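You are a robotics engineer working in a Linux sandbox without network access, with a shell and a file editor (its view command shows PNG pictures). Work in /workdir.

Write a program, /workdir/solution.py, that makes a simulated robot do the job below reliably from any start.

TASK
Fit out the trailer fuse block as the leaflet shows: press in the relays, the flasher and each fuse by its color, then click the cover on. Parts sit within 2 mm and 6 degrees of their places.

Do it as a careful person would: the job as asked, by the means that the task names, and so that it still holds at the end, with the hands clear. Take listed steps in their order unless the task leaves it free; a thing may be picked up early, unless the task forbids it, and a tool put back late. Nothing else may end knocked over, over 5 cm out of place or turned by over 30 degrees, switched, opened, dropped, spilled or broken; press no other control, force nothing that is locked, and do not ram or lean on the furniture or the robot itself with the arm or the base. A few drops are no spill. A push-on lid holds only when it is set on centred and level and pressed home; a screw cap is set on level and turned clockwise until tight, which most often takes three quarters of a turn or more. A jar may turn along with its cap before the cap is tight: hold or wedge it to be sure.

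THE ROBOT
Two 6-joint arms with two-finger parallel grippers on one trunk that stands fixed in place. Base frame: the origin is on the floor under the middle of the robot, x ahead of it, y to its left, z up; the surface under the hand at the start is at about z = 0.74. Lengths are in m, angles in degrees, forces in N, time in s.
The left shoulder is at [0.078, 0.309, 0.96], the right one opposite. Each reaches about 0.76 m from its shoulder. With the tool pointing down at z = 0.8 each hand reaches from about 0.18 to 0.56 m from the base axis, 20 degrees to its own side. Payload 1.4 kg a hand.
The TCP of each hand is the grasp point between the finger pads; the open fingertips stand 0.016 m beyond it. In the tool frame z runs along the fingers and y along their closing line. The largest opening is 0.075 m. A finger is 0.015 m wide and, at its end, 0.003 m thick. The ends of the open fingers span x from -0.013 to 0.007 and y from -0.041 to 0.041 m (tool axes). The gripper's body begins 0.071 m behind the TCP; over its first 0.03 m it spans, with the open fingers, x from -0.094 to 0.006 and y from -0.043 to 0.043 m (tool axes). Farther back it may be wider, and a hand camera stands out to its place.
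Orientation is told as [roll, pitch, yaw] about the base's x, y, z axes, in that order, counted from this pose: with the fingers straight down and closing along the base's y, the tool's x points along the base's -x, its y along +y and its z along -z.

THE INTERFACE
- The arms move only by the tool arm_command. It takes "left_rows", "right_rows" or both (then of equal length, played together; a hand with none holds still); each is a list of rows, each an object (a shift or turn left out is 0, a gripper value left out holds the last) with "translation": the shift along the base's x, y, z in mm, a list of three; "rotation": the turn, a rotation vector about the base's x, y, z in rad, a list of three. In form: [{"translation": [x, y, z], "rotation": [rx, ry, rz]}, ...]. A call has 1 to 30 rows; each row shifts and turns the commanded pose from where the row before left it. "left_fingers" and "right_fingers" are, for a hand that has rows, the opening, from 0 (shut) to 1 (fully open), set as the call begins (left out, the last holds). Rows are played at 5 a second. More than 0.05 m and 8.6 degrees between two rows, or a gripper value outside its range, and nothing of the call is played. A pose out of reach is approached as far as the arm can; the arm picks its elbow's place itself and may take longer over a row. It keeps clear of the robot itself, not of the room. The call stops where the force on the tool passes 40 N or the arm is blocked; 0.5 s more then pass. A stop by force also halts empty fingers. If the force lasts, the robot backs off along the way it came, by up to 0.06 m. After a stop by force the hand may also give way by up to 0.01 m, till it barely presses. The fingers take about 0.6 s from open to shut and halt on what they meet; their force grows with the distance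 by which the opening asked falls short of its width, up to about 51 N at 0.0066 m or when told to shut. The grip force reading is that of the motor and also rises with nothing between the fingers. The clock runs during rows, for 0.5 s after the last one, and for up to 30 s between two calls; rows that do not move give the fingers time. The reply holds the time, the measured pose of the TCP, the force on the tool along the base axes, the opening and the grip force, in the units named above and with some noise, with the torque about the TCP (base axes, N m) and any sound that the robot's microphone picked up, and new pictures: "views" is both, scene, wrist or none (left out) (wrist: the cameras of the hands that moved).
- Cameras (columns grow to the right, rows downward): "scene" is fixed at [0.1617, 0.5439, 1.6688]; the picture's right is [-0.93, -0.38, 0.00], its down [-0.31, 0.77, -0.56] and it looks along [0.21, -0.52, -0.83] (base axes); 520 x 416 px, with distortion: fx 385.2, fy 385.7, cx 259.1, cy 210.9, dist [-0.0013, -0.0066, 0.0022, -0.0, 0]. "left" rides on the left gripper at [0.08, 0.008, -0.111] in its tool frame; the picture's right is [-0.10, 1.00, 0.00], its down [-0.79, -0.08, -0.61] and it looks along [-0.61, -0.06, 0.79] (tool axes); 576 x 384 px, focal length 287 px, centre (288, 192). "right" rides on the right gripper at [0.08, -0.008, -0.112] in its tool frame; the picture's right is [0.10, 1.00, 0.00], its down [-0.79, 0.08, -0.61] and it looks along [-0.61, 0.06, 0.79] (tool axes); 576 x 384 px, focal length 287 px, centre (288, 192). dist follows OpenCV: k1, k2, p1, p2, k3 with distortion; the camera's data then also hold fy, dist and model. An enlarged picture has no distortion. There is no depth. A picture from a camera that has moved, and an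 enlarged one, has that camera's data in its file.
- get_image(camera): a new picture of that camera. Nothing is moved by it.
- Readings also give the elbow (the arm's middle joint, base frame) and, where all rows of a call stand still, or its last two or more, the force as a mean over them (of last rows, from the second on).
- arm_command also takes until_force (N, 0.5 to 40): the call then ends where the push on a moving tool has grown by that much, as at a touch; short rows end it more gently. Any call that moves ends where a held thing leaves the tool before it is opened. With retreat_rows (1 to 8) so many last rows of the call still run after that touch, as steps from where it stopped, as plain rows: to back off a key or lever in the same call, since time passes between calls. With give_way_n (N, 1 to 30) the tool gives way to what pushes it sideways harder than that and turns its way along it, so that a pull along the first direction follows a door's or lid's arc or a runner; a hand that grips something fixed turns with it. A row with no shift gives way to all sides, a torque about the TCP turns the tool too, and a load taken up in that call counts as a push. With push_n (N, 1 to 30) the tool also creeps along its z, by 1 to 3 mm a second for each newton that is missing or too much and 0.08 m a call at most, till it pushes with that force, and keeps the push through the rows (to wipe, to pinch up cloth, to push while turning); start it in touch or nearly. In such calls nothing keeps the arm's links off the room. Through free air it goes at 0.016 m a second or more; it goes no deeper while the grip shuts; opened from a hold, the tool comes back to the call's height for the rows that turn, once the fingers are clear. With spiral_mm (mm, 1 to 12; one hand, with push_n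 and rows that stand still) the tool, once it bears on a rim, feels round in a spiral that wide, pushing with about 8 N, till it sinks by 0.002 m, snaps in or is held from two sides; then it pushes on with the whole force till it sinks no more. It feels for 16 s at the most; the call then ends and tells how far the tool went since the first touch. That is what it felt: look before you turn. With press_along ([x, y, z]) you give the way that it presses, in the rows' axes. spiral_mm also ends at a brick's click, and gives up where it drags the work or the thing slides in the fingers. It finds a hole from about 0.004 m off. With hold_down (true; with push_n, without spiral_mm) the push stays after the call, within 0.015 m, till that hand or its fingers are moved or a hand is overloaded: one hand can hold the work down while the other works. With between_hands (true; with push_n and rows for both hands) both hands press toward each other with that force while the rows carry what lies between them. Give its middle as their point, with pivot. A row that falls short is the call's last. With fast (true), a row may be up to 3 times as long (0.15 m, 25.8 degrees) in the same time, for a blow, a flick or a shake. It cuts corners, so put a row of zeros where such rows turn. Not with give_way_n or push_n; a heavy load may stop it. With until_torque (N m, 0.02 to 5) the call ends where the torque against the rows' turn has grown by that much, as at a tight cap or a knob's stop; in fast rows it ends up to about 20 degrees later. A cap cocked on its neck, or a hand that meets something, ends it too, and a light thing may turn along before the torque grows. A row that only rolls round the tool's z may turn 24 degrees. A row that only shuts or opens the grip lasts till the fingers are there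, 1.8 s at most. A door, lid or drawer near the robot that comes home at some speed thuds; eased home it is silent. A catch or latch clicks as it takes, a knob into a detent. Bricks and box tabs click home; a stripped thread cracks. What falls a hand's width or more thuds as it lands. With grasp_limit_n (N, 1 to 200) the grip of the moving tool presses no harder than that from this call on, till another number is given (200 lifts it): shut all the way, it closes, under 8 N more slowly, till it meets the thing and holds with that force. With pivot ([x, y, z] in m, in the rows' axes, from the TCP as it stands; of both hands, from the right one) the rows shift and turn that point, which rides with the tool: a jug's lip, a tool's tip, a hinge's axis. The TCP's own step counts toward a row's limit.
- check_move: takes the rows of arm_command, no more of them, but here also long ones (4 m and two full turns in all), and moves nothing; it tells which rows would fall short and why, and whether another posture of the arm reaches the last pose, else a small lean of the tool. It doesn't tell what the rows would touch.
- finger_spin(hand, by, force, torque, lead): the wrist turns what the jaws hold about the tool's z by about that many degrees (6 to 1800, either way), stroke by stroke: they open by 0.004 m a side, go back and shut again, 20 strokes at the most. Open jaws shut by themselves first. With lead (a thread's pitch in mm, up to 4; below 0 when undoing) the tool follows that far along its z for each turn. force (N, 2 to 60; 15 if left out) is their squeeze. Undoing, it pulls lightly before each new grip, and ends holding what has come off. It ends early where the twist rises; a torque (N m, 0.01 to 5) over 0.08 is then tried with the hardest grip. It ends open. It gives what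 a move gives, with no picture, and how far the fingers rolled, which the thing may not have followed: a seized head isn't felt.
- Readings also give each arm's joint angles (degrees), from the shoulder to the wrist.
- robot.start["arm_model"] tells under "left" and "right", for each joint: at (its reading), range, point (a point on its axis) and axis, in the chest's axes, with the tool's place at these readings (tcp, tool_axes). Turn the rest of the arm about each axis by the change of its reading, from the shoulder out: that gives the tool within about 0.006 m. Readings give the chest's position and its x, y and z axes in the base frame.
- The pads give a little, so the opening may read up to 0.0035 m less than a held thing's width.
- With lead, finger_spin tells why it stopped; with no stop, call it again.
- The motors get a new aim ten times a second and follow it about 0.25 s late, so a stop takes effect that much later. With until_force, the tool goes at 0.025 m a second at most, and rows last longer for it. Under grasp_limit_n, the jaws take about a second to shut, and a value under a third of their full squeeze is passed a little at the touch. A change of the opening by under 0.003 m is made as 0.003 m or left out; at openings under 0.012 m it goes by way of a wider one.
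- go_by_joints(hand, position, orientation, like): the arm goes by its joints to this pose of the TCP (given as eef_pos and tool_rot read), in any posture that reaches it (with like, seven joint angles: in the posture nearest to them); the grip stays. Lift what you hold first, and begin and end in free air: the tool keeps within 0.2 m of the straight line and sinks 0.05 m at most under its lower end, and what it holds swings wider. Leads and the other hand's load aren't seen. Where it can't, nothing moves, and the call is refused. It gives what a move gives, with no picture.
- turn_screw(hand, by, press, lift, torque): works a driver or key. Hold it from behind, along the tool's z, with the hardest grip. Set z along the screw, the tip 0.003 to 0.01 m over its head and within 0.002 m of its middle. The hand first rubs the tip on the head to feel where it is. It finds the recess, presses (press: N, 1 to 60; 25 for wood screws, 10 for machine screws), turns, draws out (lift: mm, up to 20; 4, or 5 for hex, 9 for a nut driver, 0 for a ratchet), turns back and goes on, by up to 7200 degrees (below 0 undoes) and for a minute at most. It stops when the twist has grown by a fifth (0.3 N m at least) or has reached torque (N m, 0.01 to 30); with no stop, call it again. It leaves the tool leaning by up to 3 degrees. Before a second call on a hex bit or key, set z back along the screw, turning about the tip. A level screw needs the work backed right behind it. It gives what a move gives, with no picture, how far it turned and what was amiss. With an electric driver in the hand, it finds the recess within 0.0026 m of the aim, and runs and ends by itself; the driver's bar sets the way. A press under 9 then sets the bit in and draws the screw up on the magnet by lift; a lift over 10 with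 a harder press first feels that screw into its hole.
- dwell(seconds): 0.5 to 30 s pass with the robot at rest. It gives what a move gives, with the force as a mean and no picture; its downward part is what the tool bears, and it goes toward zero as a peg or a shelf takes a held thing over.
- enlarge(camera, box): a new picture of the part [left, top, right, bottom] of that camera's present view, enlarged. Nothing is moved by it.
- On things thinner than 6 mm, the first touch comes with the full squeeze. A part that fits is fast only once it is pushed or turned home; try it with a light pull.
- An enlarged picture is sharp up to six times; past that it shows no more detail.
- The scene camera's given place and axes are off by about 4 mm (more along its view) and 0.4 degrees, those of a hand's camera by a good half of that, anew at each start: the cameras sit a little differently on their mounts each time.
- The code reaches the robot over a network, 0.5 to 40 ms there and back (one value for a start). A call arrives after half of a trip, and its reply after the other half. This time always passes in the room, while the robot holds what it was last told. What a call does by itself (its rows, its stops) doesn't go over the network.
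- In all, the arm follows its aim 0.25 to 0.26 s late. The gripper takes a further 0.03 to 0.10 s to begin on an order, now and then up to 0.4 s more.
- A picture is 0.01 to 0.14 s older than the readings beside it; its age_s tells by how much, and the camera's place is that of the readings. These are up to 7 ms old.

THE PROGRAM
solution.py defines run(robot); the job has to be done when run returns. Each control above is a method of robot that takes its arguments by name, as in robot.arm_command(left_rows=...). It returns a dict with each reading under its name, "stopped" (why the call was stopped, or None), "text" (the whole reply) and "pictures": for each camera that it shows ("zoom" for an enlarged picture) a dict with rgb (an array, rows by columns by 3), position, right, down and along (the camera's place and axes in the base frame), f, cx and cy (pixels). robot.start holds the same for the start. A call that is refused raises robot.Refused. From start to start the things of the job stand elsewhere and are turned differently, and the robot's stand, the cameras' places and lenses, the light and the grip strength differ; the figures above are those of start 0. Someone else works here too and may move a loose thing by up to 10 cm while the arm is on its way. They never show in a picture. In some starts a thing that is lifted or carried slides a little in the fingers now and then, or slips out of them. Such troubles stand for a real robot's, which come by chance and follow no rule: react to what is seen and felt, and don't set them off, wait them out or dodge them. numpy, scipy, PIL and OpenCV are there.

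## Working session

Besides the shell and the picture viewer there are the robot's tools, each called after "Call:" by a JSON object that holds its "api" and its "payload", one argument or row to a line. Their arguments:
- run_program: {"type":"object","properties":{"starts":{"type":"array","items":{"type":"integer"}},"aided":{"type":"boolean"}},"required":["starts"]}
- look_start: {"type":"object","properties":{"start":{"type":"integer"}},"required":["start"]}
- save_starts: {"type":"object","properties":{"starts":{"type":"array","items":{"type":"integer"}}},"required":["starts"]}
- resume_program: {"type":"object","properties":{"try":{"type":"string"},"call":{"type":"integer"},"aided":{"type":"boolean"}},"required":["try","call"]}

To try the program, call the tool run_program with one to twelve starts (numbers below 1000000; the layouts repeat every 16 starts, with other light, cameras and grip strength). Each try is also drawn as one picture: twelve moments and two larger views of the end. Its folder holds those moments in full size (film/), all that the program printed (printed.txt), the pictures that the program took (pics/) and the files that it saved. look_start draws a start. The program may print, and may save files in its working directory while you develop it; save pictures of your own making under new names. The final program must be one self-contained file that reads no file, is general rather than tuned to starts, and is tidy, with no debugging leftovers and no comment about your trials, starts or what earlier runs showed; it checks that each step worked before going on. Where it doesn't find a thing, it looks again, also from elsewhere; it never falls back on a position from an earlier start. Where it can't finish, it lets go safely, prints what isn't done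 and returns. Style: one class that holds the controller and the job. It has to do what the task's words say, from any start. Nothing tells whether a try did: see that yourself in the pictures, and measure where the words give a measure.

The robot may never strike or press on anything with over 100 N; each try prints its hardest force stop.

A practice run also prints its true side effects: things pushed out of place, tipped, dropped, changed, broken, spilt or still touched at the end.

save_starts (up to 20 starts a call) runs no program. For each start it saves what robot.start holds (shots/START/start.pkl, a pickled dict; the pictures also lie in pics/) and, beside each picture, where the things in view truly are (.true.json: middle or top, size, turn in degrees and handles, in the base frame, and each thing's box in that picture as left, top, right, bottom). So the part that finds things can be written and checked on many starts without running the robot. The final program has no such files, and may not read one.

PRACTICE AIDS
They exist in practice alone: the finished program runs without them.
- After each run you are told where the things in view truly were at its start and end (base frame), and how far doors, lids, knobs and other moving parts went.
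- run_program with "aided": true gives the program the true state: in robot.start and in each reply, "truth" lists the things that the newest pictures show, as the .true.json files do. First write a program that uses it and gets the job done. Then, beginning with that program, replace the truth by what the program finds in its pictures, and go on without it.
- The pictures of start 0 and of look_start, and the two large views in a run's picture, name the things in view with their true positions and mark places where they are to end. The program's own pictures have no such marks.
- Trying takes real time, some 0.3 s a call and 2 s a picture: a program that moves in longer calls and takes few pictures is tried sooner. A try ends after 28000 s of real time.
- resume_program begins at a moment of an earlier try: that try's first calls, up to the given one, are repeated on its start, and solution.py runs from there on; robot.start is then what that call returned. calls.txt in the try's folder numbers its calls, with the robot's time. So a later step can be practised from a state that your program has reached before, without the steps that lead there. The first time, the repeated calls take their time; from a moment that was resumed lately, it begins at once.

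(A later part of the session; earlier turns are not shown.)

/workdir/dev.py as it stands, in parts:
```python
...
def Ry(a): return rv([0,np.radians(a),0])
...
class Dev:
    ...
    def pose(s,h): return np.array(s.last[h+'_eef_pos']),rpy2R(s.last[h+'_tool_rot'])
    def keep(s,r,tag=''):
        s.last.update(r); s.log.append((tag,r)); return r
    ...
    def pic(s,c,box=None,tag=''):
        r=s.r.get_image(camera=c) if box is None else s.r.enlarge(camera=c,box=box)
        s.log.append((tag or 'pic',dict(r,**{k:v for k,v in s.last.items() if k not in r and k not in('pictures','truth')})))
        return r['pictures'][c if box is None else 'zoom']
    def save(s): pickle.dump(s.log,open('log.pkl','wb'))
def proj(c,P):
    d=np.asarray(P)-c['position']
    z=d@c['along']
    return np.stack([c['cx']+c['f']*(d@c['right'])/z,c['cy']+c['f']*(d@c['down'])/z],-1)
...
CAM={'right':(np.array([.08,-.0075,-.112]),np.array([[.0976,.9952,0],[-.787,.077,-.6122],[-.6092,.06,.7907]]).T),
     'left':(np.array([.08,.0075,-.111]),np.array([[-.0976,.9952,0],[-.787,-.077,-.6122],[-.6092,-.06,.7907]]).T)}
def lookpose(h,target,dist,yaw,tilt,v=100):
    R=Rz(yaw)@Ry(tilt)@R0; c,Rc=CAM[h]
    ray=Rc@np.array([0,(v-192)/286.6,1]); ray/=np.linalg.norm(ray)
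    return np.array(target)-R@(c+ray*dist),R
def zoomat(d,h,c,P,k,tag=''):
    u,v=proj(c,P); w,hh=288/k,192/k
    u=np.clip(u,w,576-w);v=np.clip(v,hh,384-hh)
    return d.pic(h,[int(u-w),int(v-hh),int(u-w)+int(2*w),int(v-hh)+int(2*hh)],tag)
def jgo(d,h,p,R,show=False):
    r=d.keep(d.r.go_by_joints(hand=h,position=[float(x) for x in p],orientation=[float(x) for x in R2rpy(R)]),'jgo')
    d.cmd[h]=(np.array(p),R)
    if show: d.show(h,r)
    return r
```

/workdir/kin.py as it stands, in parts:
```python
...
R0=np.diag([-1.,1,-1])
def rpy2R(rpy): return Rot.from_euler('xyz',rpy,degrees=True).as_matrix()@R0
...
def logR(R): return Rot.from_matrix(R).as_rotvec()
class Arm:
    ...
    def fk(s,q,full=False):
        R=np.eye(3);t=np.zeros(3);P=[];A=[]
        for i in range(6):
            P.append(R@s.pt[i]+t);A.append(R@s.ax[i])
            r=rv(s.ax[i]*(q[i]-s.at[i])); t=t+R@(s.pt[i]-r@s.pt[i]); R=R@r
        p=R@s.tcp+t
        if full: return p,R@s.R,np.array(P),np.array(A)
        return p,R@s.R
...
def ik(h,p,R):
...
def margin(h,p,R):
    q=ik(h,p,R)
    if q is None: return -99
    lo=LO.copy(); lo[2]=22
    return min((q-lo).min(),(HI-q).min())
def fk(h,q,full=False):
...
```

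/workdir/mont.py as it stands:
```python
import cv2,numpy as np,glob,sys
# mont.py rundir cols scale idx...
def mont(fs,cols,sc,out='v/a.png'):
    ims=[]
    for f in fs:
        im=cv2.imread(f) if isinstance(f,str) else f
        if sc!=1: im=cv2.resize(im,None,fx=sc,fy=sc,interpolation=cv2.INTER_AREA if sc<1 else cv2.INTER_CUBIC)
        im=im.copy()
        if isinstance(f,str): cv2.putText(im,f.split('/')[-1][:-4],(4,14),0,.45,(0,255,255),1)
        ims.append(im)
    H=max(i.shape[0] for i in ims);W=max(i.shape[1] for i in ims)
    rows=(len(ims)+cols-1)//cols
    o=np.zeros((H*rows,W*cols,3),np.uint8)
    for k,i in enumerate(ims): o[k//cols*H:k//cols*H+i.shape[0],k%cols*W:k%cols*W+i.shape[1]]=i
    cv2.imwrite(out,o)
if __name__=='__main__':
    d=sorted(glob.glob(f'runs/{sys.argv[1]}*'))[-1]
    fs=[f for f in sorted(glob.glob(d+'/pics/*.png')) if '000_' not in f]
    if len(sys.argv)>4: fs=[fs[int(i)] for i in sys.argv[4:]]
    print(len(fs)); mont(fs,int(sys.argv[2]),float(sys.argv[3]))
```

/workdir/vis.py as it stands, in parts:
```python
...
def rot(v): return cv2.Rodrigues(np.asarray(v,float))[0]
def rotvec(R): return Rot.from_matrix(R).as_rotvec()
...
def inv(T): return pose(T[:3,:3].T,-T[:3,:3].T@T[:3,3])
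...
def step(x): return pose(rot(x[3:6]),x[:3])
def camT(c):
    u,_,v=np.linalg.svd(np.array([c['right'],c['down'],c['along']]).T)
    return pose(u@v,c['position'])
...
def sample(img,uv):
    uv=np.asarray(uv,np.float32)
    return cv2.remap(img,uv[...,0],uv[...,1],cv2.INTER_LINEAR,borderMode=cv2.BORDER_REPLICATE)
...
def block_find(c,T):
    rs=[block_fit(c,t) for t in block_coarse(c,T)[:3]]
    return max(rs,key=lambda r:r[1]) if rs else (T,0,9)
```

```bash
cd /workdir; cat > t3.py <<'EOF'
from vis import *
from kin import *
from dev import CAM
import pickle,sys
from scipy.optimize import least_squares
np.set_printoptions(precision=2,suppress=True,linewidth=200)
out=pickle.load(open('cal.pkl','rb'))
def grav(h,q):
    p,R,P,A=fk(h,q,True)
    coms=[(1,(P[1]+P[2])/2,1.4),(2,(P[2]+P[3])/2,1.0),(3,(P[3]+P[4])/2,.45),(4,P[4]+R[:,2]*.03,.4),(5,P[4]+R[:,2]*.08+R[:,0]*.005,.6)]
    t=np.zeros(6)
    for j in range(6):
        for k,c,m in coms:
            if k>=j: t[j]+=A[j]@np.cross(c-P[j],[0,0,-9.81*m])
    return t
if __name__=='__main__':
  for s,D in out.items():
    for h in('right','left'):
        DD=[d for d in D if d['h']==h and d['n']>150]
        A=np.vstack([np.c_[d['tool'][:3,:3],np.eye(3)] for d in DD]); b=np.concatenate([d['C'][:3,3]-d['tool'][:3,3] for d in DD])
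        x=np.linalg.lstsq(A,b,rcond=None)[0]; print(s,h,'mount',x*1000,'res',(A@x-b).std()*1000)
        u,_,v=np.linalg.svd(CAM[h][1]); M=pose(u@v,CAM[h][0])
        for d in DD: d['g']=grav(h,d['q'])
        B0=DD[0]['C']@DD[0]['T']
        for mode in range(3):
            def f(x):
                B=pose(rot([0,0,x[2]]),[B0[0,3]+x[0],B0[1,3]+x[1],.774+x[3]]); r=[]
                for d in DD:
                    q=d['q']+x[4:10]+(x[16:22]*d['g'] if mode>0 else 0)+(x[22:28]*np.tanh(d['g']/.1) if mode>1 else 0)
                    p,R=fk(h,q); C=pose(R,p)@M@step(x[10:16]); E=inv(B)@C@d['T']
                    r.append(np.r_[E[:3,3]*1000,np.degrees(rotvec(E[:3,:3]))*3])
                f.r=np.array(r)
                return np.r_[f.r.ravel(),x[3]*300,x[4:10]/3,x[10:13]/.002,x[13:16]/.005,x[16:]/2]
            x=least_squares(f,np.zeros(28)).x; f(x)
            print('  ',mode,'rms',f.r.std(0)/[1,1,1,3,3,3],'B',B0[:2,3]*1000+x[:2]*1000,np.degrees(x[2]).round(2),(x[3]*1000).round(1),'off',x[4:10],'cam',x[10:13]*1000,np.degrees(x[13:16]),*([x[16:22]] if mode else []),*([x[22:28]] if mode>1 else []))
EOF
python3 t3.py
```

```text
4 right mount [  79.58   -7.74 -111.97    0.93   -0.41    0.45] res 0.14690427938383296
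   0 rms [0.83 1.13 0.6  0.21 0.19 0.19] B [433.29 -74.48] 0.71 3.9 off [-0.    0.15  0.66  2.42 -1.33  1.15] cam [ 0.22  0.23 -1.13] [-0.31 -0.21 -0.16]
   1 rms [0.76 1.11 0.55 0.16 0.19 0.19] B [432.87 -74.84] 0.79 3.1 off [-0.   -0.37  0.3   2.54 -1.34  1.04] cam [-0.12 -1.32  0.25] [-0.42 -0.2  -0.14] [-0.    0.05  0.06  0.55  0.76  0.06]
   2 rms [0.77 1.11 0.54 0.16 0.19 0.19] B [432.91 -74.82] 0.8 2.8 off [-0.   -0.21  0.28  2.47 -1.35  1.05] cam [-0.14 -1.34  0.28] [-0.43 -0.2  -0.14] [-0.    0.04  0.04  0.47  0.62  0.04] [-0.   -0.09  0.13  0.06  0.04  0.39]
4 left mount [  79.43    7.64 -111.9    -0.53    1.36   -1.96] res 0.15072982179174457
   0 rms [0.9  0.87 0.46 0.2  0.12 0.14] B [447.03 -85.88] -0.66 1.5 off [ 0.    0.29  0.39 -0.47 -1.05  0.35] cam [ 0.82 -0.24  0.54] [0.05 0.27 0.16]
   1 rms [0.91 0.86 0.46 0.18 0.11 0.13] B [446.52 -85.46] -0.63 1.8 off [ 0.   -0.11  0.94 -0.44 -1.09  0.37] cam [ 0.8  -0.68  1.06] [0.03 0.28 0.16] [-0.    0.02 -0.08  0.17  0.67 -0.01]
   2 rms [0.9  0.86 0.46 0.18 0.11 0.13] B [446.36 -85.34] -0.63 1.8 off [ 0.   -0.14  0.72  0.11 -1.09  0.38] cam [ 0.78 -0.8   1.13] [0.04 0.27 0.16] [-0.    0.02 -0.09  0.2   0.17 -0.  ] [ 0.   -0.06  0.32 -0.57  0.09 -0.03]
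6 right mount [  79.46   -7.77 -111.98    0.91   -0.35    0.44] res 0.17153698733294515
   0 rms [0.69 1.   0.55 0.18 0.24 0.14] B [ 437.69 -187.01] -0.49 2.4 off [ 0.   -0.46  1.03  1.87  2.22 -1.44] cam [ 1.8  -1.74  3.41] [-0.29  0.08 -0.05]
   1 rms [0.52 0.95 0.45 0.19 0.21 0.14] B [ 437.17 -187.32] -0.4 4.6 off [-0.   -1.2   0.83  2.14  2.23 -1.54] cam [ 1.44 -1.69  3.33] [-0.28  0.1  -0.03] [ 0.    0.08 -0.    0.65 -0.13  0.1 ]
   2 rms [0.44 0.94 0.46 0.18 0.21 0.14] B [ 437.34 -187.33] -0.35 4.0 off [-0.   -0.76  0.45  1.96  2.23 -1.59] cam [ 1.29 -1.75  3.41] [-0.3   0.1  -0.02] [-0.    0.07  0.05  0.39 -0.09  0.07] [-0.   -0.34  0.2   0.19 -0.    0.66]
6 left mount [  79.29    7.62 -112.64   -0.63    1.13   -2.79] res 0.14754212254230265
   0 rms [1.04 1.02 0.5  0.11 0.09 0.16] B [ 443.35 -185.86] -1.23 3.3 off [-0.    0.18  0.16  0.37 -1.44 -0.08] cam [ 1.86 -2.13  0.99] [ 0.14  0.   -0.1 ]
   1 rms [1.07 1.   0.46 0.11 0.08 0.16] B [ 444.67 -187.28] -1.22 1.8 off [-0.    1.21 -0.54  0.35 -1.45 -0.07] cam [ 1.9  -1.33  0.91] [ 0.16  0.01 -0.1 ] [ 0.   -0.05  0.08 -0.35 -0.09 -0.01]
   2 rms [1.03 1.   0.46 0.11 0.08 0.16] B [ 444.51 -187.15] -1.22 1.8 off [ 0.    0.76 -0.35  0.25 -1.46 -0.08] cam [ 1.88 -1.52  1.08] [ 0.14  0.01 -0.1 ] [ 0.   -0.05  0.08 -0.33 -1.4  -0.01] [ 0.    0.34 -0.15  0.11  0.24 -0.06]
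13 right mount [  79.45   -7.77 -112.04    0.22    0.79    0.36] res 0.1692963619484512
   0 rms [0.68 1.1  0.64 0.18 0.13 0.19] B [ 483.67 -121.85] 0.84 4.0 off [ 0.    0.08  0.4   2.66 -2.41 -1.88] cam [ 0.67 -0.98 -2.07] [-0.02 -0.11 -0.14]
   1 rms [0.62 1.1  0.59 0.14 0.13 0.18] B [ 483.42 -121.97] 0.88 3.1 off [ 0.   -0.32  0.18  2.77 -2.42 -1.95] cam [ 0.49 -2.63 -0.7 ] [-0.16 -0.11 -0.13] [0.   0.03 0.02 0.57 0.82 0.09]
   2 rms [0.52 1.1  0.59 0.15 0.12 0.18] B [ 483.78 -121.97] 0.88 2.7 off [ 0.   -0.1   0.07  2.59 -2.41 -1.95] cam [ 0.39 -2.59 -0.66] [-0.17 -0.12 -0.13] [0.   0.02 0.03 0.37 1.2  0.06] [-0.   -0.04  0.03  0.22 -0.09  0.61]
13 left mount [  79.32    7.83 -112.09   -1.02   -0.71   -2.  ] res 0.14722475593157877
   0 rms [1.14 1.16 0.54 0.12 0.08 0.21] B [ 494.78 -125.69] 0.84 3.3 off [-0.   -0.26  0.46  2.02  2.17  3.18] cam [ 0.23 -0.07  0.06] [0.21 0.16 0.07]
   1 rms [1.08 1.09 0.42 0.12 0.11 0.2 ] B [ 499.2  -129.37] 0.86 1.1 off [-0.    1.32 -0.17  1.89  2.21  3.18] cam [ 0.56 -0.16  2.03] [0.12 0.13 0.04] [ 0.   -0.07 -0.08  0.35  0.28 -0.  ]
   2 rms [1.07 1.08 0.42 0.12 0.11 0.2 ] B [ 499.51 -129.56] 0.86 1.1 off [ 0.    1.01 -0.22  1.32  2.22  3.19] cam [0.63 0.01 2.01] [0.11 0.14 0.04] [-0.   -0.07 -0.07  0.33  0.8   0.  ] [ 0.    0.45 -0.1   0.59 -0.11  0.01]
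```

```bash
cd /workdir
python3 -c "
import pickle,cv2,numpy as np
from mont import mont
ims=[]
for s in range(16):
    d=pickle.load(open(f'shots/{s}/start.pkl','rb'))
    a=d['pictures']['right']['rgb'][:,:,::-1]
    im=np.hstack([a[130:175,195:230],a[140:185,345:380]]).copy()
    im=cv2.resize(im,None,fx=4,fy=4,interpolation=cv2.INTER_CUBIC); im[60]=(0,0,255); im[:,72]=(0,0,255); im[:,208]=(0,0,255)
    ims.append(im)
mont(ims,4,1)
"
```

```text
(no output)
```

View /workdir/v/a.png

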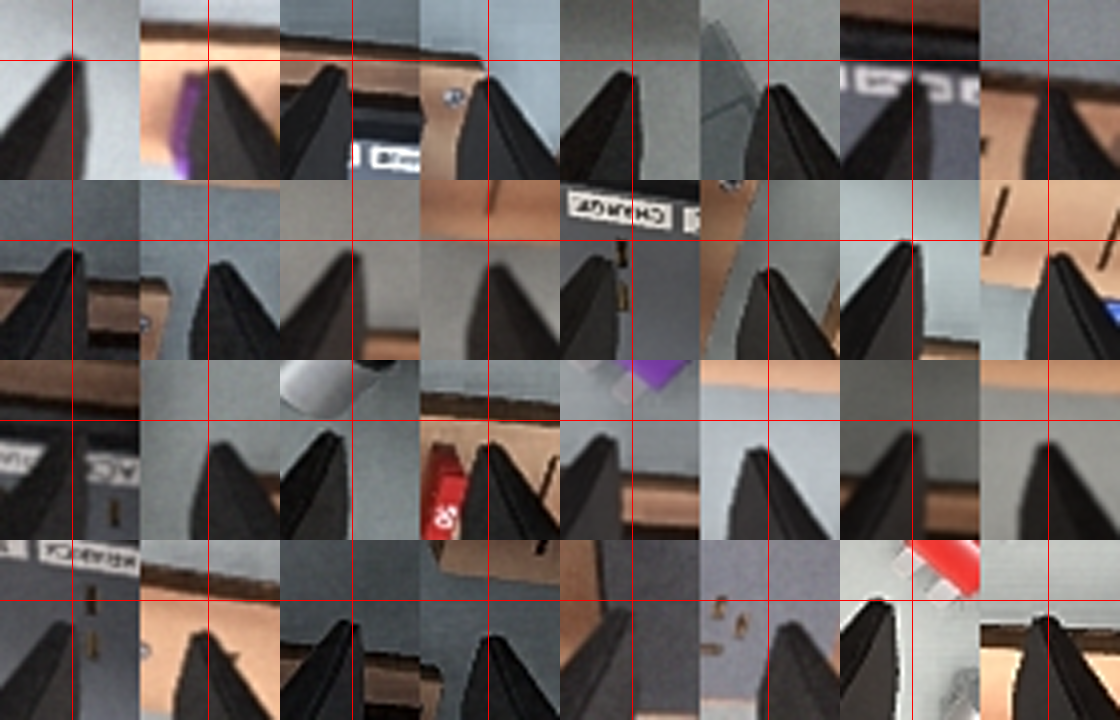

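```bash
cd /workdir; cat >> dev.py <<'EOF'
def jrows(d,h,qs,**kw):
    rows=[];p0,R0_=d.cmd[h]
    for q in qs:
        p,R=fk(h,q); rows.append(dict(translation=[float(x) for x in (p-p0)*1000],rotation=[float(x) for x in logR(R@R0_.T)])); p0,R0_=p,R
    r=d.keep(d.r.arm_command(**{h+'_rows':rows},**kw),'jrows'); d.cmd[h]=(p0,R0_)
    return r
def qread(d,h): return ik(h,*d.pose(h))
EOF
cat > solution.py <<'EOF'
import sys,os,time
sys.path.insert(0,'/workdir')
from dev import *
import vis
def run(robot):
    d=Dev(robot); t0=time.time(); h='right'
    jgo(d,'left',[0.28,0.3,0.98],R0)
    p,R=np.array([0.41,-0.187,0.86]),Ry(-20)@R0
    jgo(d,h,p,R); q0=ik(h,p,R); H=[]
    seq=list(np.arange(0,3.01,.25))+list(np.arange(2.75,-3.01,-.25))+list(np.arange(-2.75,1.01,.25))
    w=np.array([.6,.6,-.6,1.3,1.3,1.3])
    for i,a in enumerate(seq):
        q=q0+a*w; r=jrows(d,h,[q]); H.append((r['clock'],q,qread(d,h),r[h+'_wrist_force'],r[h+'_ft_torque']))
        if i%4==0: d.pic(h,tag='hys right')
    for k in range(5):
        r=d.keep(robot.dwell(seconds=[.5,1,2,4,8][k])); H.append((r['clock'],q,qread(d,h),r[h+'_wrist_force'],r[h+'_ft_torque']))
    pickle.dump(H,open('H.pkl','wb'))
    # side views of the right fingers from the left camera
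    P=np.array([.36,-.03,.90])
    jgo(d,h,P,R0)
    for yaw,tilt in((-90,-40),(-60,-35)):
        p,R=lookpose('left',P+[0,0,.0],.27,yaw,tilt,110); print(margin('left',p,R),p)
        jgo(d,'left',p,R); c=d.pic('left',tag='fing'); zoomat(d,'left',c,P+[0,0,.02],2.5,'fingz')
    jrows(d,h,[ik(h,*d.cmd[h])]*3,right_fingers=0)
    c=d.pic('left',tag='fing'); zoomat(d,'left',c,P+[0,0,.02],2.5,'fingz')
    d.save(); print('real',time.time()-t0)
EOF
```

```text
(no output)
```

Call:
{"api": "run_program", "payload": {
  "starts": [6]
}}

```text
start 6: the program ran to its end; ended at 65 s after 84 calls; force stops 0; side effects: none; picture: runs/006_start6/film.png
truly, at the start (base frame, m): maxi fuse middle [0.256, 0.015, 0.744], turned 32.0 degrees; maxi fuse middle [0.395, 0.22, 0.744], turned -98.0 degrees; maxi fuse middle [0.346, -0.189, 0.744], turned 37.0 degrees; maxi fuse middle [0.247, -0.064, 0.744], turned 19.0 degrees; maxi fuse middle [0.357, 0.106, 0.744], turned 170.0 degrees; maxi fuse middle [0.356, -0.106, 0.744], turned -32.0 degrees; cube relay middle [0.5, 0.148, 0.754], turned 126.0 degrees; cube relay middle [0.435, 0.085, 0.765], turned -90.0 degrees; flasher can middle [0.495, 0.039, 0.755], turned 156.0 degrees; fuse cover middle [0.372, -0.413, 0.776], turned -2.0 degrees; fuse leaflet middle [0.651, 0.074, 0.873], turned -88.0 degrees
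truly, at the end (base frame, m): maxi fuse middle [0.256, 0.015, 0.744], turned 32.0 degrees; maxi fuse middle [0.395, 0.22, 0.744], turned -98.0 degrees; maxi fuse middle [0.346, -0.189, 0.744], turned 37.0 degrees; maxi fuse middle [0.247, -0.064, 0.744], turned 19.0 degrees; maxi fuse middle [0.357, 0.106, 0.744], turned 170.0 degrees; maxi fuse middle [0.356, -0.106, 0.744], turned -32.0 degrees; cube relay middle [0.5, 0.148, 0.754], turned 126.0 degrees; cube relay middle [0.435, 0.085, 0.765], turned -90.0 degrees; flasher can middle [0.495, 0.039, 0.755], turned 156.0 degrees; fuse cover middle [0.372, -0.413, 0.776], turned -2.0 degrees; fuse leaflet middle [0.651, 0.074, 0.873], turned -88.0 degrees
32.77468027026432 [0.3624 0.0749 0.9944]
44.59770411624026 [0.3139 0.0546 1.0032]
real 95.79419612884521
```

```bash
cd /workdir; python3 -c "
import pickle,numpy as np,glob
np.set_printoptions(precision=2,suppress=True,linewidth=200)
H=pickle.load(open(glob.glob('runs/006*/H.pkl')[0],'rb'))
q0=H[0][1]
for i,(t,q,m,F,M) in enumerate(H):
    if i%2==0 or i>51: print('%.1f'%t,'%5.2f'%((q-q0)[0]/.6),'pos',m-q0,'err',q-m,F)
"; python3 mont.py 006 3 0.9 -6 -5 -4 -3 -2 -1
```

```text
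2.8  0.00 pos [-0.07 -0.28 -0.71  0.97 -1.03  0.59] err [ 0.07  0.28  0.71 -0.97  1.03 -0.59] [-0.3, 0.3, -0.4]
4.3  0.50 pos [ 0.17 -0.29 -0.7   1.03 -0.19  0.63] err [ 0.13  0.59  0.4  -0.38  0.84  0.02] [-0.3, 0.4, 1.2]
5.8  1.00 pos [ 0.22 -0.28 -0.64  0.95  0.39  0.78] err [0.38 0.88 0.04 0.35 0.91 0.52] [-0.5, -0.5, 0.4]
7.3  1.50 pos [ 0.34 -0.24 -0.62  1.13  1.1   1.2 ] err [ 0.56  1.14 -0.28  0.82  0.85  0.75] [-0.2, -1.2, 0.3]
8.8  2.00 pos [ 0.59  0.05 -0.65  1.74  1.45  1.91] err [ 0.61  1.15 -0.55  0.86  1.15  0.69] [-1.2, -0.5, 0.3]
10.3  2.50 pos [ 1.09  0.09 -0.68  2.28  2.28  2.74] err [ 0.41  1.41 -0.82  0.97  0.97  0.51] [-0.4, -0.5, -0.6]
11.8  3.00 pos [ 1.26  0.52 -0.67  3.1   3.01  3.25] err [ 0.54  1.28 -1.13  0.8   0.89  0.65] [-2.0, -1.5, 0.1]
13.3  2.50 pos [ 1.3   0.54 -0.75  3.17  3.02  3.29] err [ 0.2   0.96 -0.75  0.08  0.23 -0.04] [-1.2, -1.4, 0.8]
14.7  2.00 pos [ 1.26  0.54 -0.78  3.17  2.98  3.15] err [-0.06  0.66 -0.42 -0.57 -0.38 -0.55] [-1.5, -0.6, 0.8]
16.2  1.50 pos [ 0.96  0.54 -0.75  2.68  2.7   2.43] err [-0.06  0.36 -0.15 -0.73 -0.75 -0.48] [-0.7, 0.8, 0.1]
17.7  1.00 pos [ 0.89  0.49 -0.68  2.31  2.1   1.84] err [-0.29  0.11  0.08 -1.01 -0.8  -0.54] [-1.7, 0.8, -0.1]
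19.3  0.50 pos [ 0.84  0.43 -0.63  0.99  1.38  1.35] err [-0.54 -0.13  0.33 -0.34 -0.73 -0.7 ] [0.3, 0.0, 0.7]
20.8  0.00 pos [ 0.53  0.51 -0.73  0.78  0.74  0.56] err [-0.53 -0.51  0.73 -0.78 -0.74 -0.56] [1.5, 2.4, 0.6]
22.2 -0.50 pos [ 0.21  0.48 -0.75  0.32 -0.16 -0.08] err [-0.51 -0.78  1.05 -0.97 -0.49 -0.57] [2.1, 1.7, 0.2]
23.7 -1.00 pos [-0.07  0.43 -0.14 -0.58 -0.6  -0.75] err [-0.53 -1.03  0.74 -0.72 -0.7  -0.55] [1.0, 1.2, -0.6]
25.2 -1.50 pos [-0.44  0.38  0.3  -1.17 -1.27 -1.3 ] err [-0.46 -1.28  0.6  -0.78 -0.68 -0.65] [2.8, 1.2, 0.3]
26.7 -2.00 pos [-0.66  0.38  0.46 -1.69 -1.81 -1.64] err [-0.54 -1.58  0.74 -0.91 -0.79 -0.96] [1.0, 0.7, -0.8]
28.2 -2.50 pos [-0.9   0.15  0.61 -2.28 -2.52 -2.68] err [-0.6  -1.65  0.89 -0.97 -0.73 -0.57] [3.0, 1.2, 0.2]
29.6 -3.00 pos [-1.26  0.05  0.7  -2.82 -3.1  -3.25] err [-0.54 -1.85  1.1  -1.08 -0.8  -0.65] [1.9, 1.1, 0.0]
31.2 -2.50 pos [-1.25  0.02  0.76 -2.86 -3.09 -3.24] err [-0.25 -1.52  0.74 -0.39 -0.16 -0.01] [2.6, 0.0, -0.8]
32.7 -2.00 pos [-1.14 -0.02  0.86 -2.89 -2.99 -3.23] err [-0.06 -1.18  0.34  0.29  0.39  0.63] [0.9, 0.4, 0.4]
34.2 -1.50 pos [-0.93 -0.    0.83 -2.81 -2.64 -2.57] err [ 0.03 -0.9   0.07  0.86  0.69  0.62] [1.9, 0.5, -1.0]
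35.7 -1.00 pos [-0.88 -0.    0.83 -2.29 -2.2  -2.09] err [ 0.28 -0.6  -0.23  0.99  0.9   0.79] [0.7, -0.5, -0.7]
37.2 -0.50 pos [-0.86  0.04  0.8  -1.41 -1.54 -1.24] err [ 0.56 -0.34 -0.5   0.76  0.89  0.59] [-0.6, -0.2, -0.6]
38.7  0.00 pos [-0.47  0.07  0.8  -0.69 -0.78 -0.8 ] err [ 0.47 -0.07 -0.8   0.69  0.78  0.8 ] [-1.1, -0.6, -0.6]
40.3  0.50 pos [-0.3   0.02  0.85 -0.55 -0.31 -0.25] err [ 0.6   0.28 -1.15  1.2   0.96  0.9 ] [-0.7, -1.0, -0.3]
41.7  1.00 pos [0.05 0.05 0.73 0.25 0.25 0.53] err [ 0.55  0.55 -1.33  1.05  1.05  0.77] [-1.4, -0.7, -0.9]
42.8  1.00 pos [0.06 0.07 0.68 0.29 0.25 0.54] err [ 0.54  0.53 -1.28  1.01  1.05  0.76] [-1.2, -0.4, -1.2]
44.3  1.00 pos [0.08 0.09 0.62 0.32 0.26 0.57] err [ 0.52  0.51 -1.22  0.98  1.04  0.73] [-1.1, -1.1, -0.8]
46.8  1.00 pos [0.12 0.05 0.64 0.25 0.3  0.59] err [ 0.48  0.55 -1.24  1.05  1.    0.71] [-0.6, -1.6, 0.1]
51.4  1.00 pos [0.17 0.12 0.45 0.38 0.32 0.64] err [ 0.43  0.48 -1.05  0.92  0.98  0.66] [-0.9, -1.1, -0.2]
59.9  1.00 pos [0.29 0.16 0.21 1.   0.6  0.99] err [ 0.31  0.44 -0.81  0.3   0.7   0.31] [-1.1, -1.6, 0.2]
6
```

View /workdir/v/a.png

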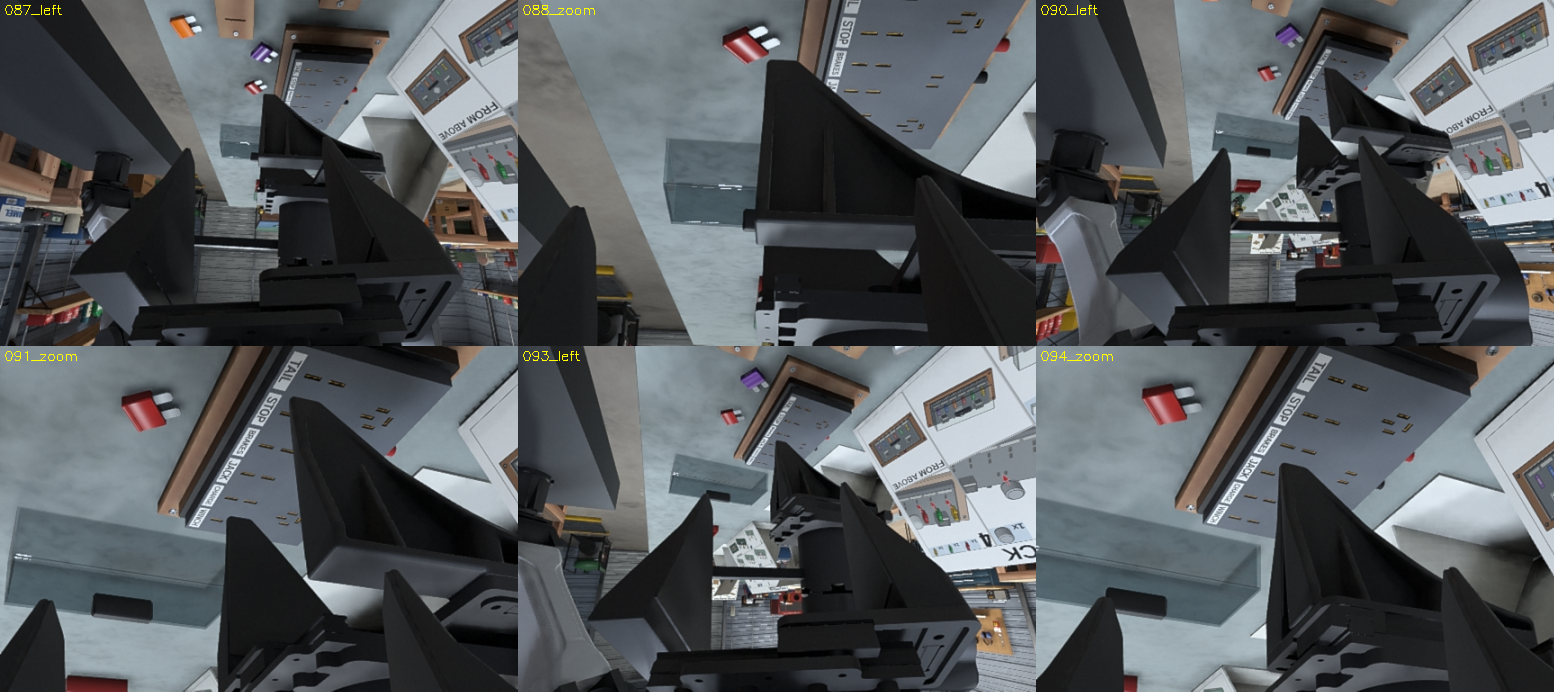

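```bash
cd /workdir; cat > t4.py <<'EOF'
import pickle,numpy as np,glob,cv2
from dev import *
import vis
H=pickle.load(open(glob.glob('runs/006*/H.pkl')[0],'rb'))
E=[];Tq=[]
for t,q,m,F,M in H:
    p,R,P,A=fk('right',m,True); J=np.vstack([np.cross(A,p-P).T,A.T])
    Tq.append(J.T@np.r_[F,M]); E.append(np.radians(q-m))
E=np.array(E);Tq=np.array(Tq)
for j in range(6):
    k,b=np.polyfit(E[:,j],Tq[:,j],1); print(j,round(k,1),round(b,3),'res',(Tq[:,j]-k*E[:,j]-b).std().round(3))
L=pickle.load(open('runs/006_start6/log.pkl','rb'))
D=[]
for tag,r in L:
    if tag=='hys right':
        c=r['pictures']['right']; T,n,e=vis.block_find(c,vis.inv(vis.camT(c))@vis.pose(None,[.45,-.175,.785]))
        q=ik('right',np.array(r['right_eef_pos']),rpy2R(r['right_tool_rot']))
        p,R=fk('right',q+[0,-.46,1.03,1.87,2.22,-1.44]); u,_,v=np.linalg.svd(CAM['right'][1])
        W=vis.pose(R,p)@vis.pose(u@v,CAM['right'][0])@T
        print(np.round(q-ik('right',[0.41,-0.187,0.86],Ry(-20)@R0),1),(W[:3,3]*1000).round(2),np.degrees(vis.rotvec(W[:3,:3])).round(2))
# finger outline, rectified into the tool x-z plane
tag,r=[x for x in L if x[0]=='fingz'][0]; c=r['pictures']['zoom']
p,R=fk('right',ik('right',np.array(r['right_eef_pos']),rpy2R(r['right_tool_rot']))+[0,-.46,1.03,1.87,2.22,-1.44])
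X,Z=np.meshgrid(np.arange(-.1,.03,.0002),np.arange(-.08,.04,.0002))
P=p+np.stack([X,0*X+.0375,Z],-1)@R.T
im=vis.sample(c['rgb'][:,:,::-1].copy(),proj(c,P)); im=(255*(im/255)**.55).astype(np.uint8)
im[::50,::2]=(0,0,255); im[::2,::50]=(0,0,255); cv2.circle(im,(500,400),4,(0,255,0),-1)
cv2.imwrite('v/a.png',im)
EOF
python3 t4.py
```

```text
0 -19.5 -0.019 res 0.187
1 4.7 0.037 res 0.248
2 -39.4 -0.066 res 0.281
3 15.9 -0.032 res 0.308
4 3.9 -0.008 res 0.09
5 -4.1 0.006 res 0.042
[-0.1 -0.3 -0.7  1.  -1.   0.6] [ 435.39 -190.46  779.04] [-0.18  0.16 -0.67]
[ 0.2 -0.3 -0.6  0.9  0.4  0.8] [ 434.73 -188.7   778.93] [-0.2   0.23 -0.59]
[ 0.6  0.1 -0.6  1.7  1.4  1.9] [ 434.55 -188.27  778.71] [-0.2   0.26 -0.59]
[ 1.3  0.5 -0.7  3.1  3.   3.2] [ 434.53 -188.2   779.08] [-0.17  0.2  -0.49]
[ 1.3  0.5 -0.8  3.2  3.   3.1] [ 434.73 -188.35  779.29] [-0.2   0.19 -0.45]
[ 0.9  0.5 -0.7  2.3  2.1  1.8] [ 435.45 -190.    779.22] [-0.01  0.19 -0.64]
[ 0.5  0.5 -0.7  0.8  0.7  0.6] [ 435.77 -190.31  779.3 ] [-0.04  0.11 -0.76]
[-0.1  0.4 -0.1 -0.6 -0.6 -0.8] [ 435.57 -190.78  779.35] [-0.01  0.18 -0.69]
[-0.7  0.4  0.5 -1.7 -1.8 -1.6] [ 435.82 -190.54  780.01] [-0.03  0.1  -0.76]
[-1.3  0.   0.7 -2.8 -3.1 -3.3] [ 435.99 -190.41  780.01] [-0.02  0.09 -0.75]
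[-1.1 -0.   0.9 -2.9 -3.  -3.2] [ 435.54 -190.39  779.77] [-0.22  0.06 -0.76]
[-0.9 -0.   0.8 -2.3 -2.2 -2.1] [ 434.93 -188.89  779.7 ] [-0.23  0.1  -0.6 ]
[-0.5  0.1  0.8 -0.7 -0.8 -0.8] [ 434.59 -188.5   779.23] [-0.27  0.23 -0.58]
[0.  0.1 0.7 0.3 0.2 0.5] [ 434.7  -188.22  779.39] [-0.19  0.14 -0.51]
```

View /workdir/v/a.png

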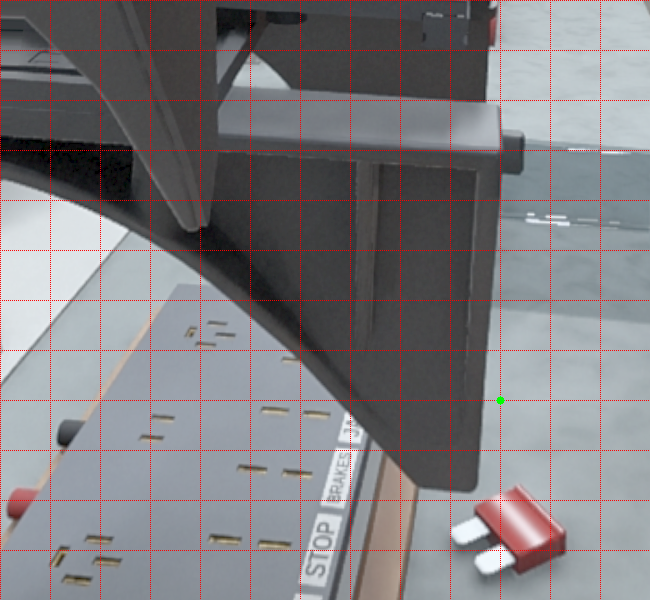

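```bash
cd /workdir
cat > t5.py <<'EOF'
from vis import *
from kin import *
from dev import CAM
from t3 import grav,out
import pickle,sys
from scipy.optimize import least_squares
np.set_printoptions(precision=2,suppress=True,linewidth=200)
for s,D in out.items():
    L=pickle.load(open(f'runs/005_start{s}/log.pkl','rb'))[:-1]; k=0; st={h:np.zeros(6) for h in('left','right')}; last={}
    for tag,r in L:
        for h in st:
            if h+'_eef_pos' not in r: continue
            q=ik(h,np.array(r[h+'_eef_pos']),rpy2R(r[h+'_tool_rot']))
            if h in last:
                dq=q-last[h]; st[h]=np.clip(st[h]+dq/.125*(abs(dq)>.15),-1,1)
            last[h]=q
        if tag[:3] in('cal','hys'): D[k]['s']=st[D[k]['h']].copy(); D[k]['g']=grav(D[k]['h'],D[k]['q']); k+=1
MM={}
for h,sg in(('right',-1),('left',1)):
    u,_,v=np.linalg.svd(CAM[h][1]); MM[h]=pose(u@v,[.0794,sg*.00775,-.112])
for s,D in out.items():
    DD=[d for d in D if d['n']>150]; B0=DD[0]['C']@DD[0]['T']
    def f(x):
        B=pose(rot([0,0,x[2]]),[B0[0,3]+x[0],B0[1,3]+x[1],.777+x[3]]); r=[]
        for d in DD:
            y=x[4:16] if d['h']=='right' else x[16:28]
            q=d['q']+y[:6]+x[28:34]*d['g']+x[34:40]*d['s']+x[40:46]*np.tanh(d['g']/.1)
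            p,R=fk(d['h'],q); C=pose(R,p)@MM[d['h']]@step(y[6:]); E=inv(B)@C@d['T']
            r.append(np.r_[E[:3,3]*1000,np.degrees(rotvec(E[:3,:3]))*3])
        f.r=np.array(r)
        pr=lambda y:np.r_[y[:6]/[1,1,1,3,3,3],y[6:9]/.002,y[9:]/.004]
        return np.r_[f.r.ravel()*2,x[3]*300,pr(x[4:16]),pr(x[16:28]),x[28:34],x[34:]/.2]
    x=least_squares(f,np.zeros(46)).x; f(x); R=np.array([d['h']=='right' for d in DD])
    print(s,'rms R',f.r[R].std(0)/[1,1,1,3,3,3],'L',f.r[~R].std(0)/[1,1,1,3,3,3],'B',B0[:2,3]*1000+x[:2]*1000,np.degrees(x[2]).round(2),(x[3]*1000).round(1))
    for y in(x[4:16],x[16:28]): print('  off',y[:6],'cam',y[6:9]*1000,np.degrees(y[9:]))
    print('  flex',x[28:34],'lash',x[34:40],'glash',x[40:46])
print(np.array([d['g'] for d in DD]).mean(0),np.array([d['g'] for d in DD]).std(0))
EOF
python3 t5.py
```

```text
4 rms R [0.58 0.88 0.49 0.14 0.18 0.2 ] L [0.56 0.68 0.39 0.14 0.12 0.14] B [441.87 -89.23] -1.5 1.1
  off [-2.22 -0.36  0.13  2.7  -1.38  1.13] cam [ 0.34 -1.49 -0.09] [-0.45 -0.21 -0.17]
  off [ 0.52 -0.54  0.06 -0.3  -1.28  0.13] cam [ 0.42 -1.33  0.91] [0.08 0.3  0.22]
  flex [-0.    0.06  0.04  0.35  0.09  0.06] lash [-0.14 -0.03  0.03 -0.02 -0.17 -0.03] glash [-0.   -0.04  0.01  0.13  0.04  0.02]
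6 rms R [0.41 0.66 0.39 0.17 0.2  0.14] L [0.72 0.83 0.31 0.09 0.06 0.15] B [ 440.69 -188.5 ] -0.94 0.7
  off [-0.29 -0.33 -0.24  2.16  2.22 -1.32] cam [ 2.24 -2.52  3.99] [-0.34  0.02 -0.08]
  off [ 0.36 -0.19 -0.53  0.17 -1.26  0.58] cam [ 0.34 -4.11  1.88] [0.16 0.08 0.04]
  flex [-0.    0.03  0.09  0.22 -0.73  0.03] lash [-0.14 -0.04  0.03 -0.01 -0.13 -0.06] glash [ 0.   -0.02 -0.03  0.2   0.09  0.01]
13 rms R [0.41 0.95 0.47 0.16 0.13 0.16] L [0.9  0.75 0.38 0.11 0.05 0.16] B [ 487.94 -131.08] -0.28 1.8
  off [-1.21 -0.43 -0.51  2.87 -2.39 -2.  ] cam [ 0.53 -2.35 -1.31] [-0.22 -0.1  -0.1 ]
  off [ 0.74 -1.16 -0.11  1.88  2.08  2.85] cam [ 0.59 -1.99  0.84] [ 0.14  0.02 -0.03]
  flex [-0.    0.07  0.1   0.47  0.86  0.06] lash [-0.09 -0.07 -0.01 -0.04 -0.15 -0.11] glash [-0.   -0.06 -0.02  0.22 -0.09  0.02]
[ 0.    8.31  5.13  0.53  0.03 -0.  ] [0.   1.49 0.22 0.28 0.15 0.  ]
```

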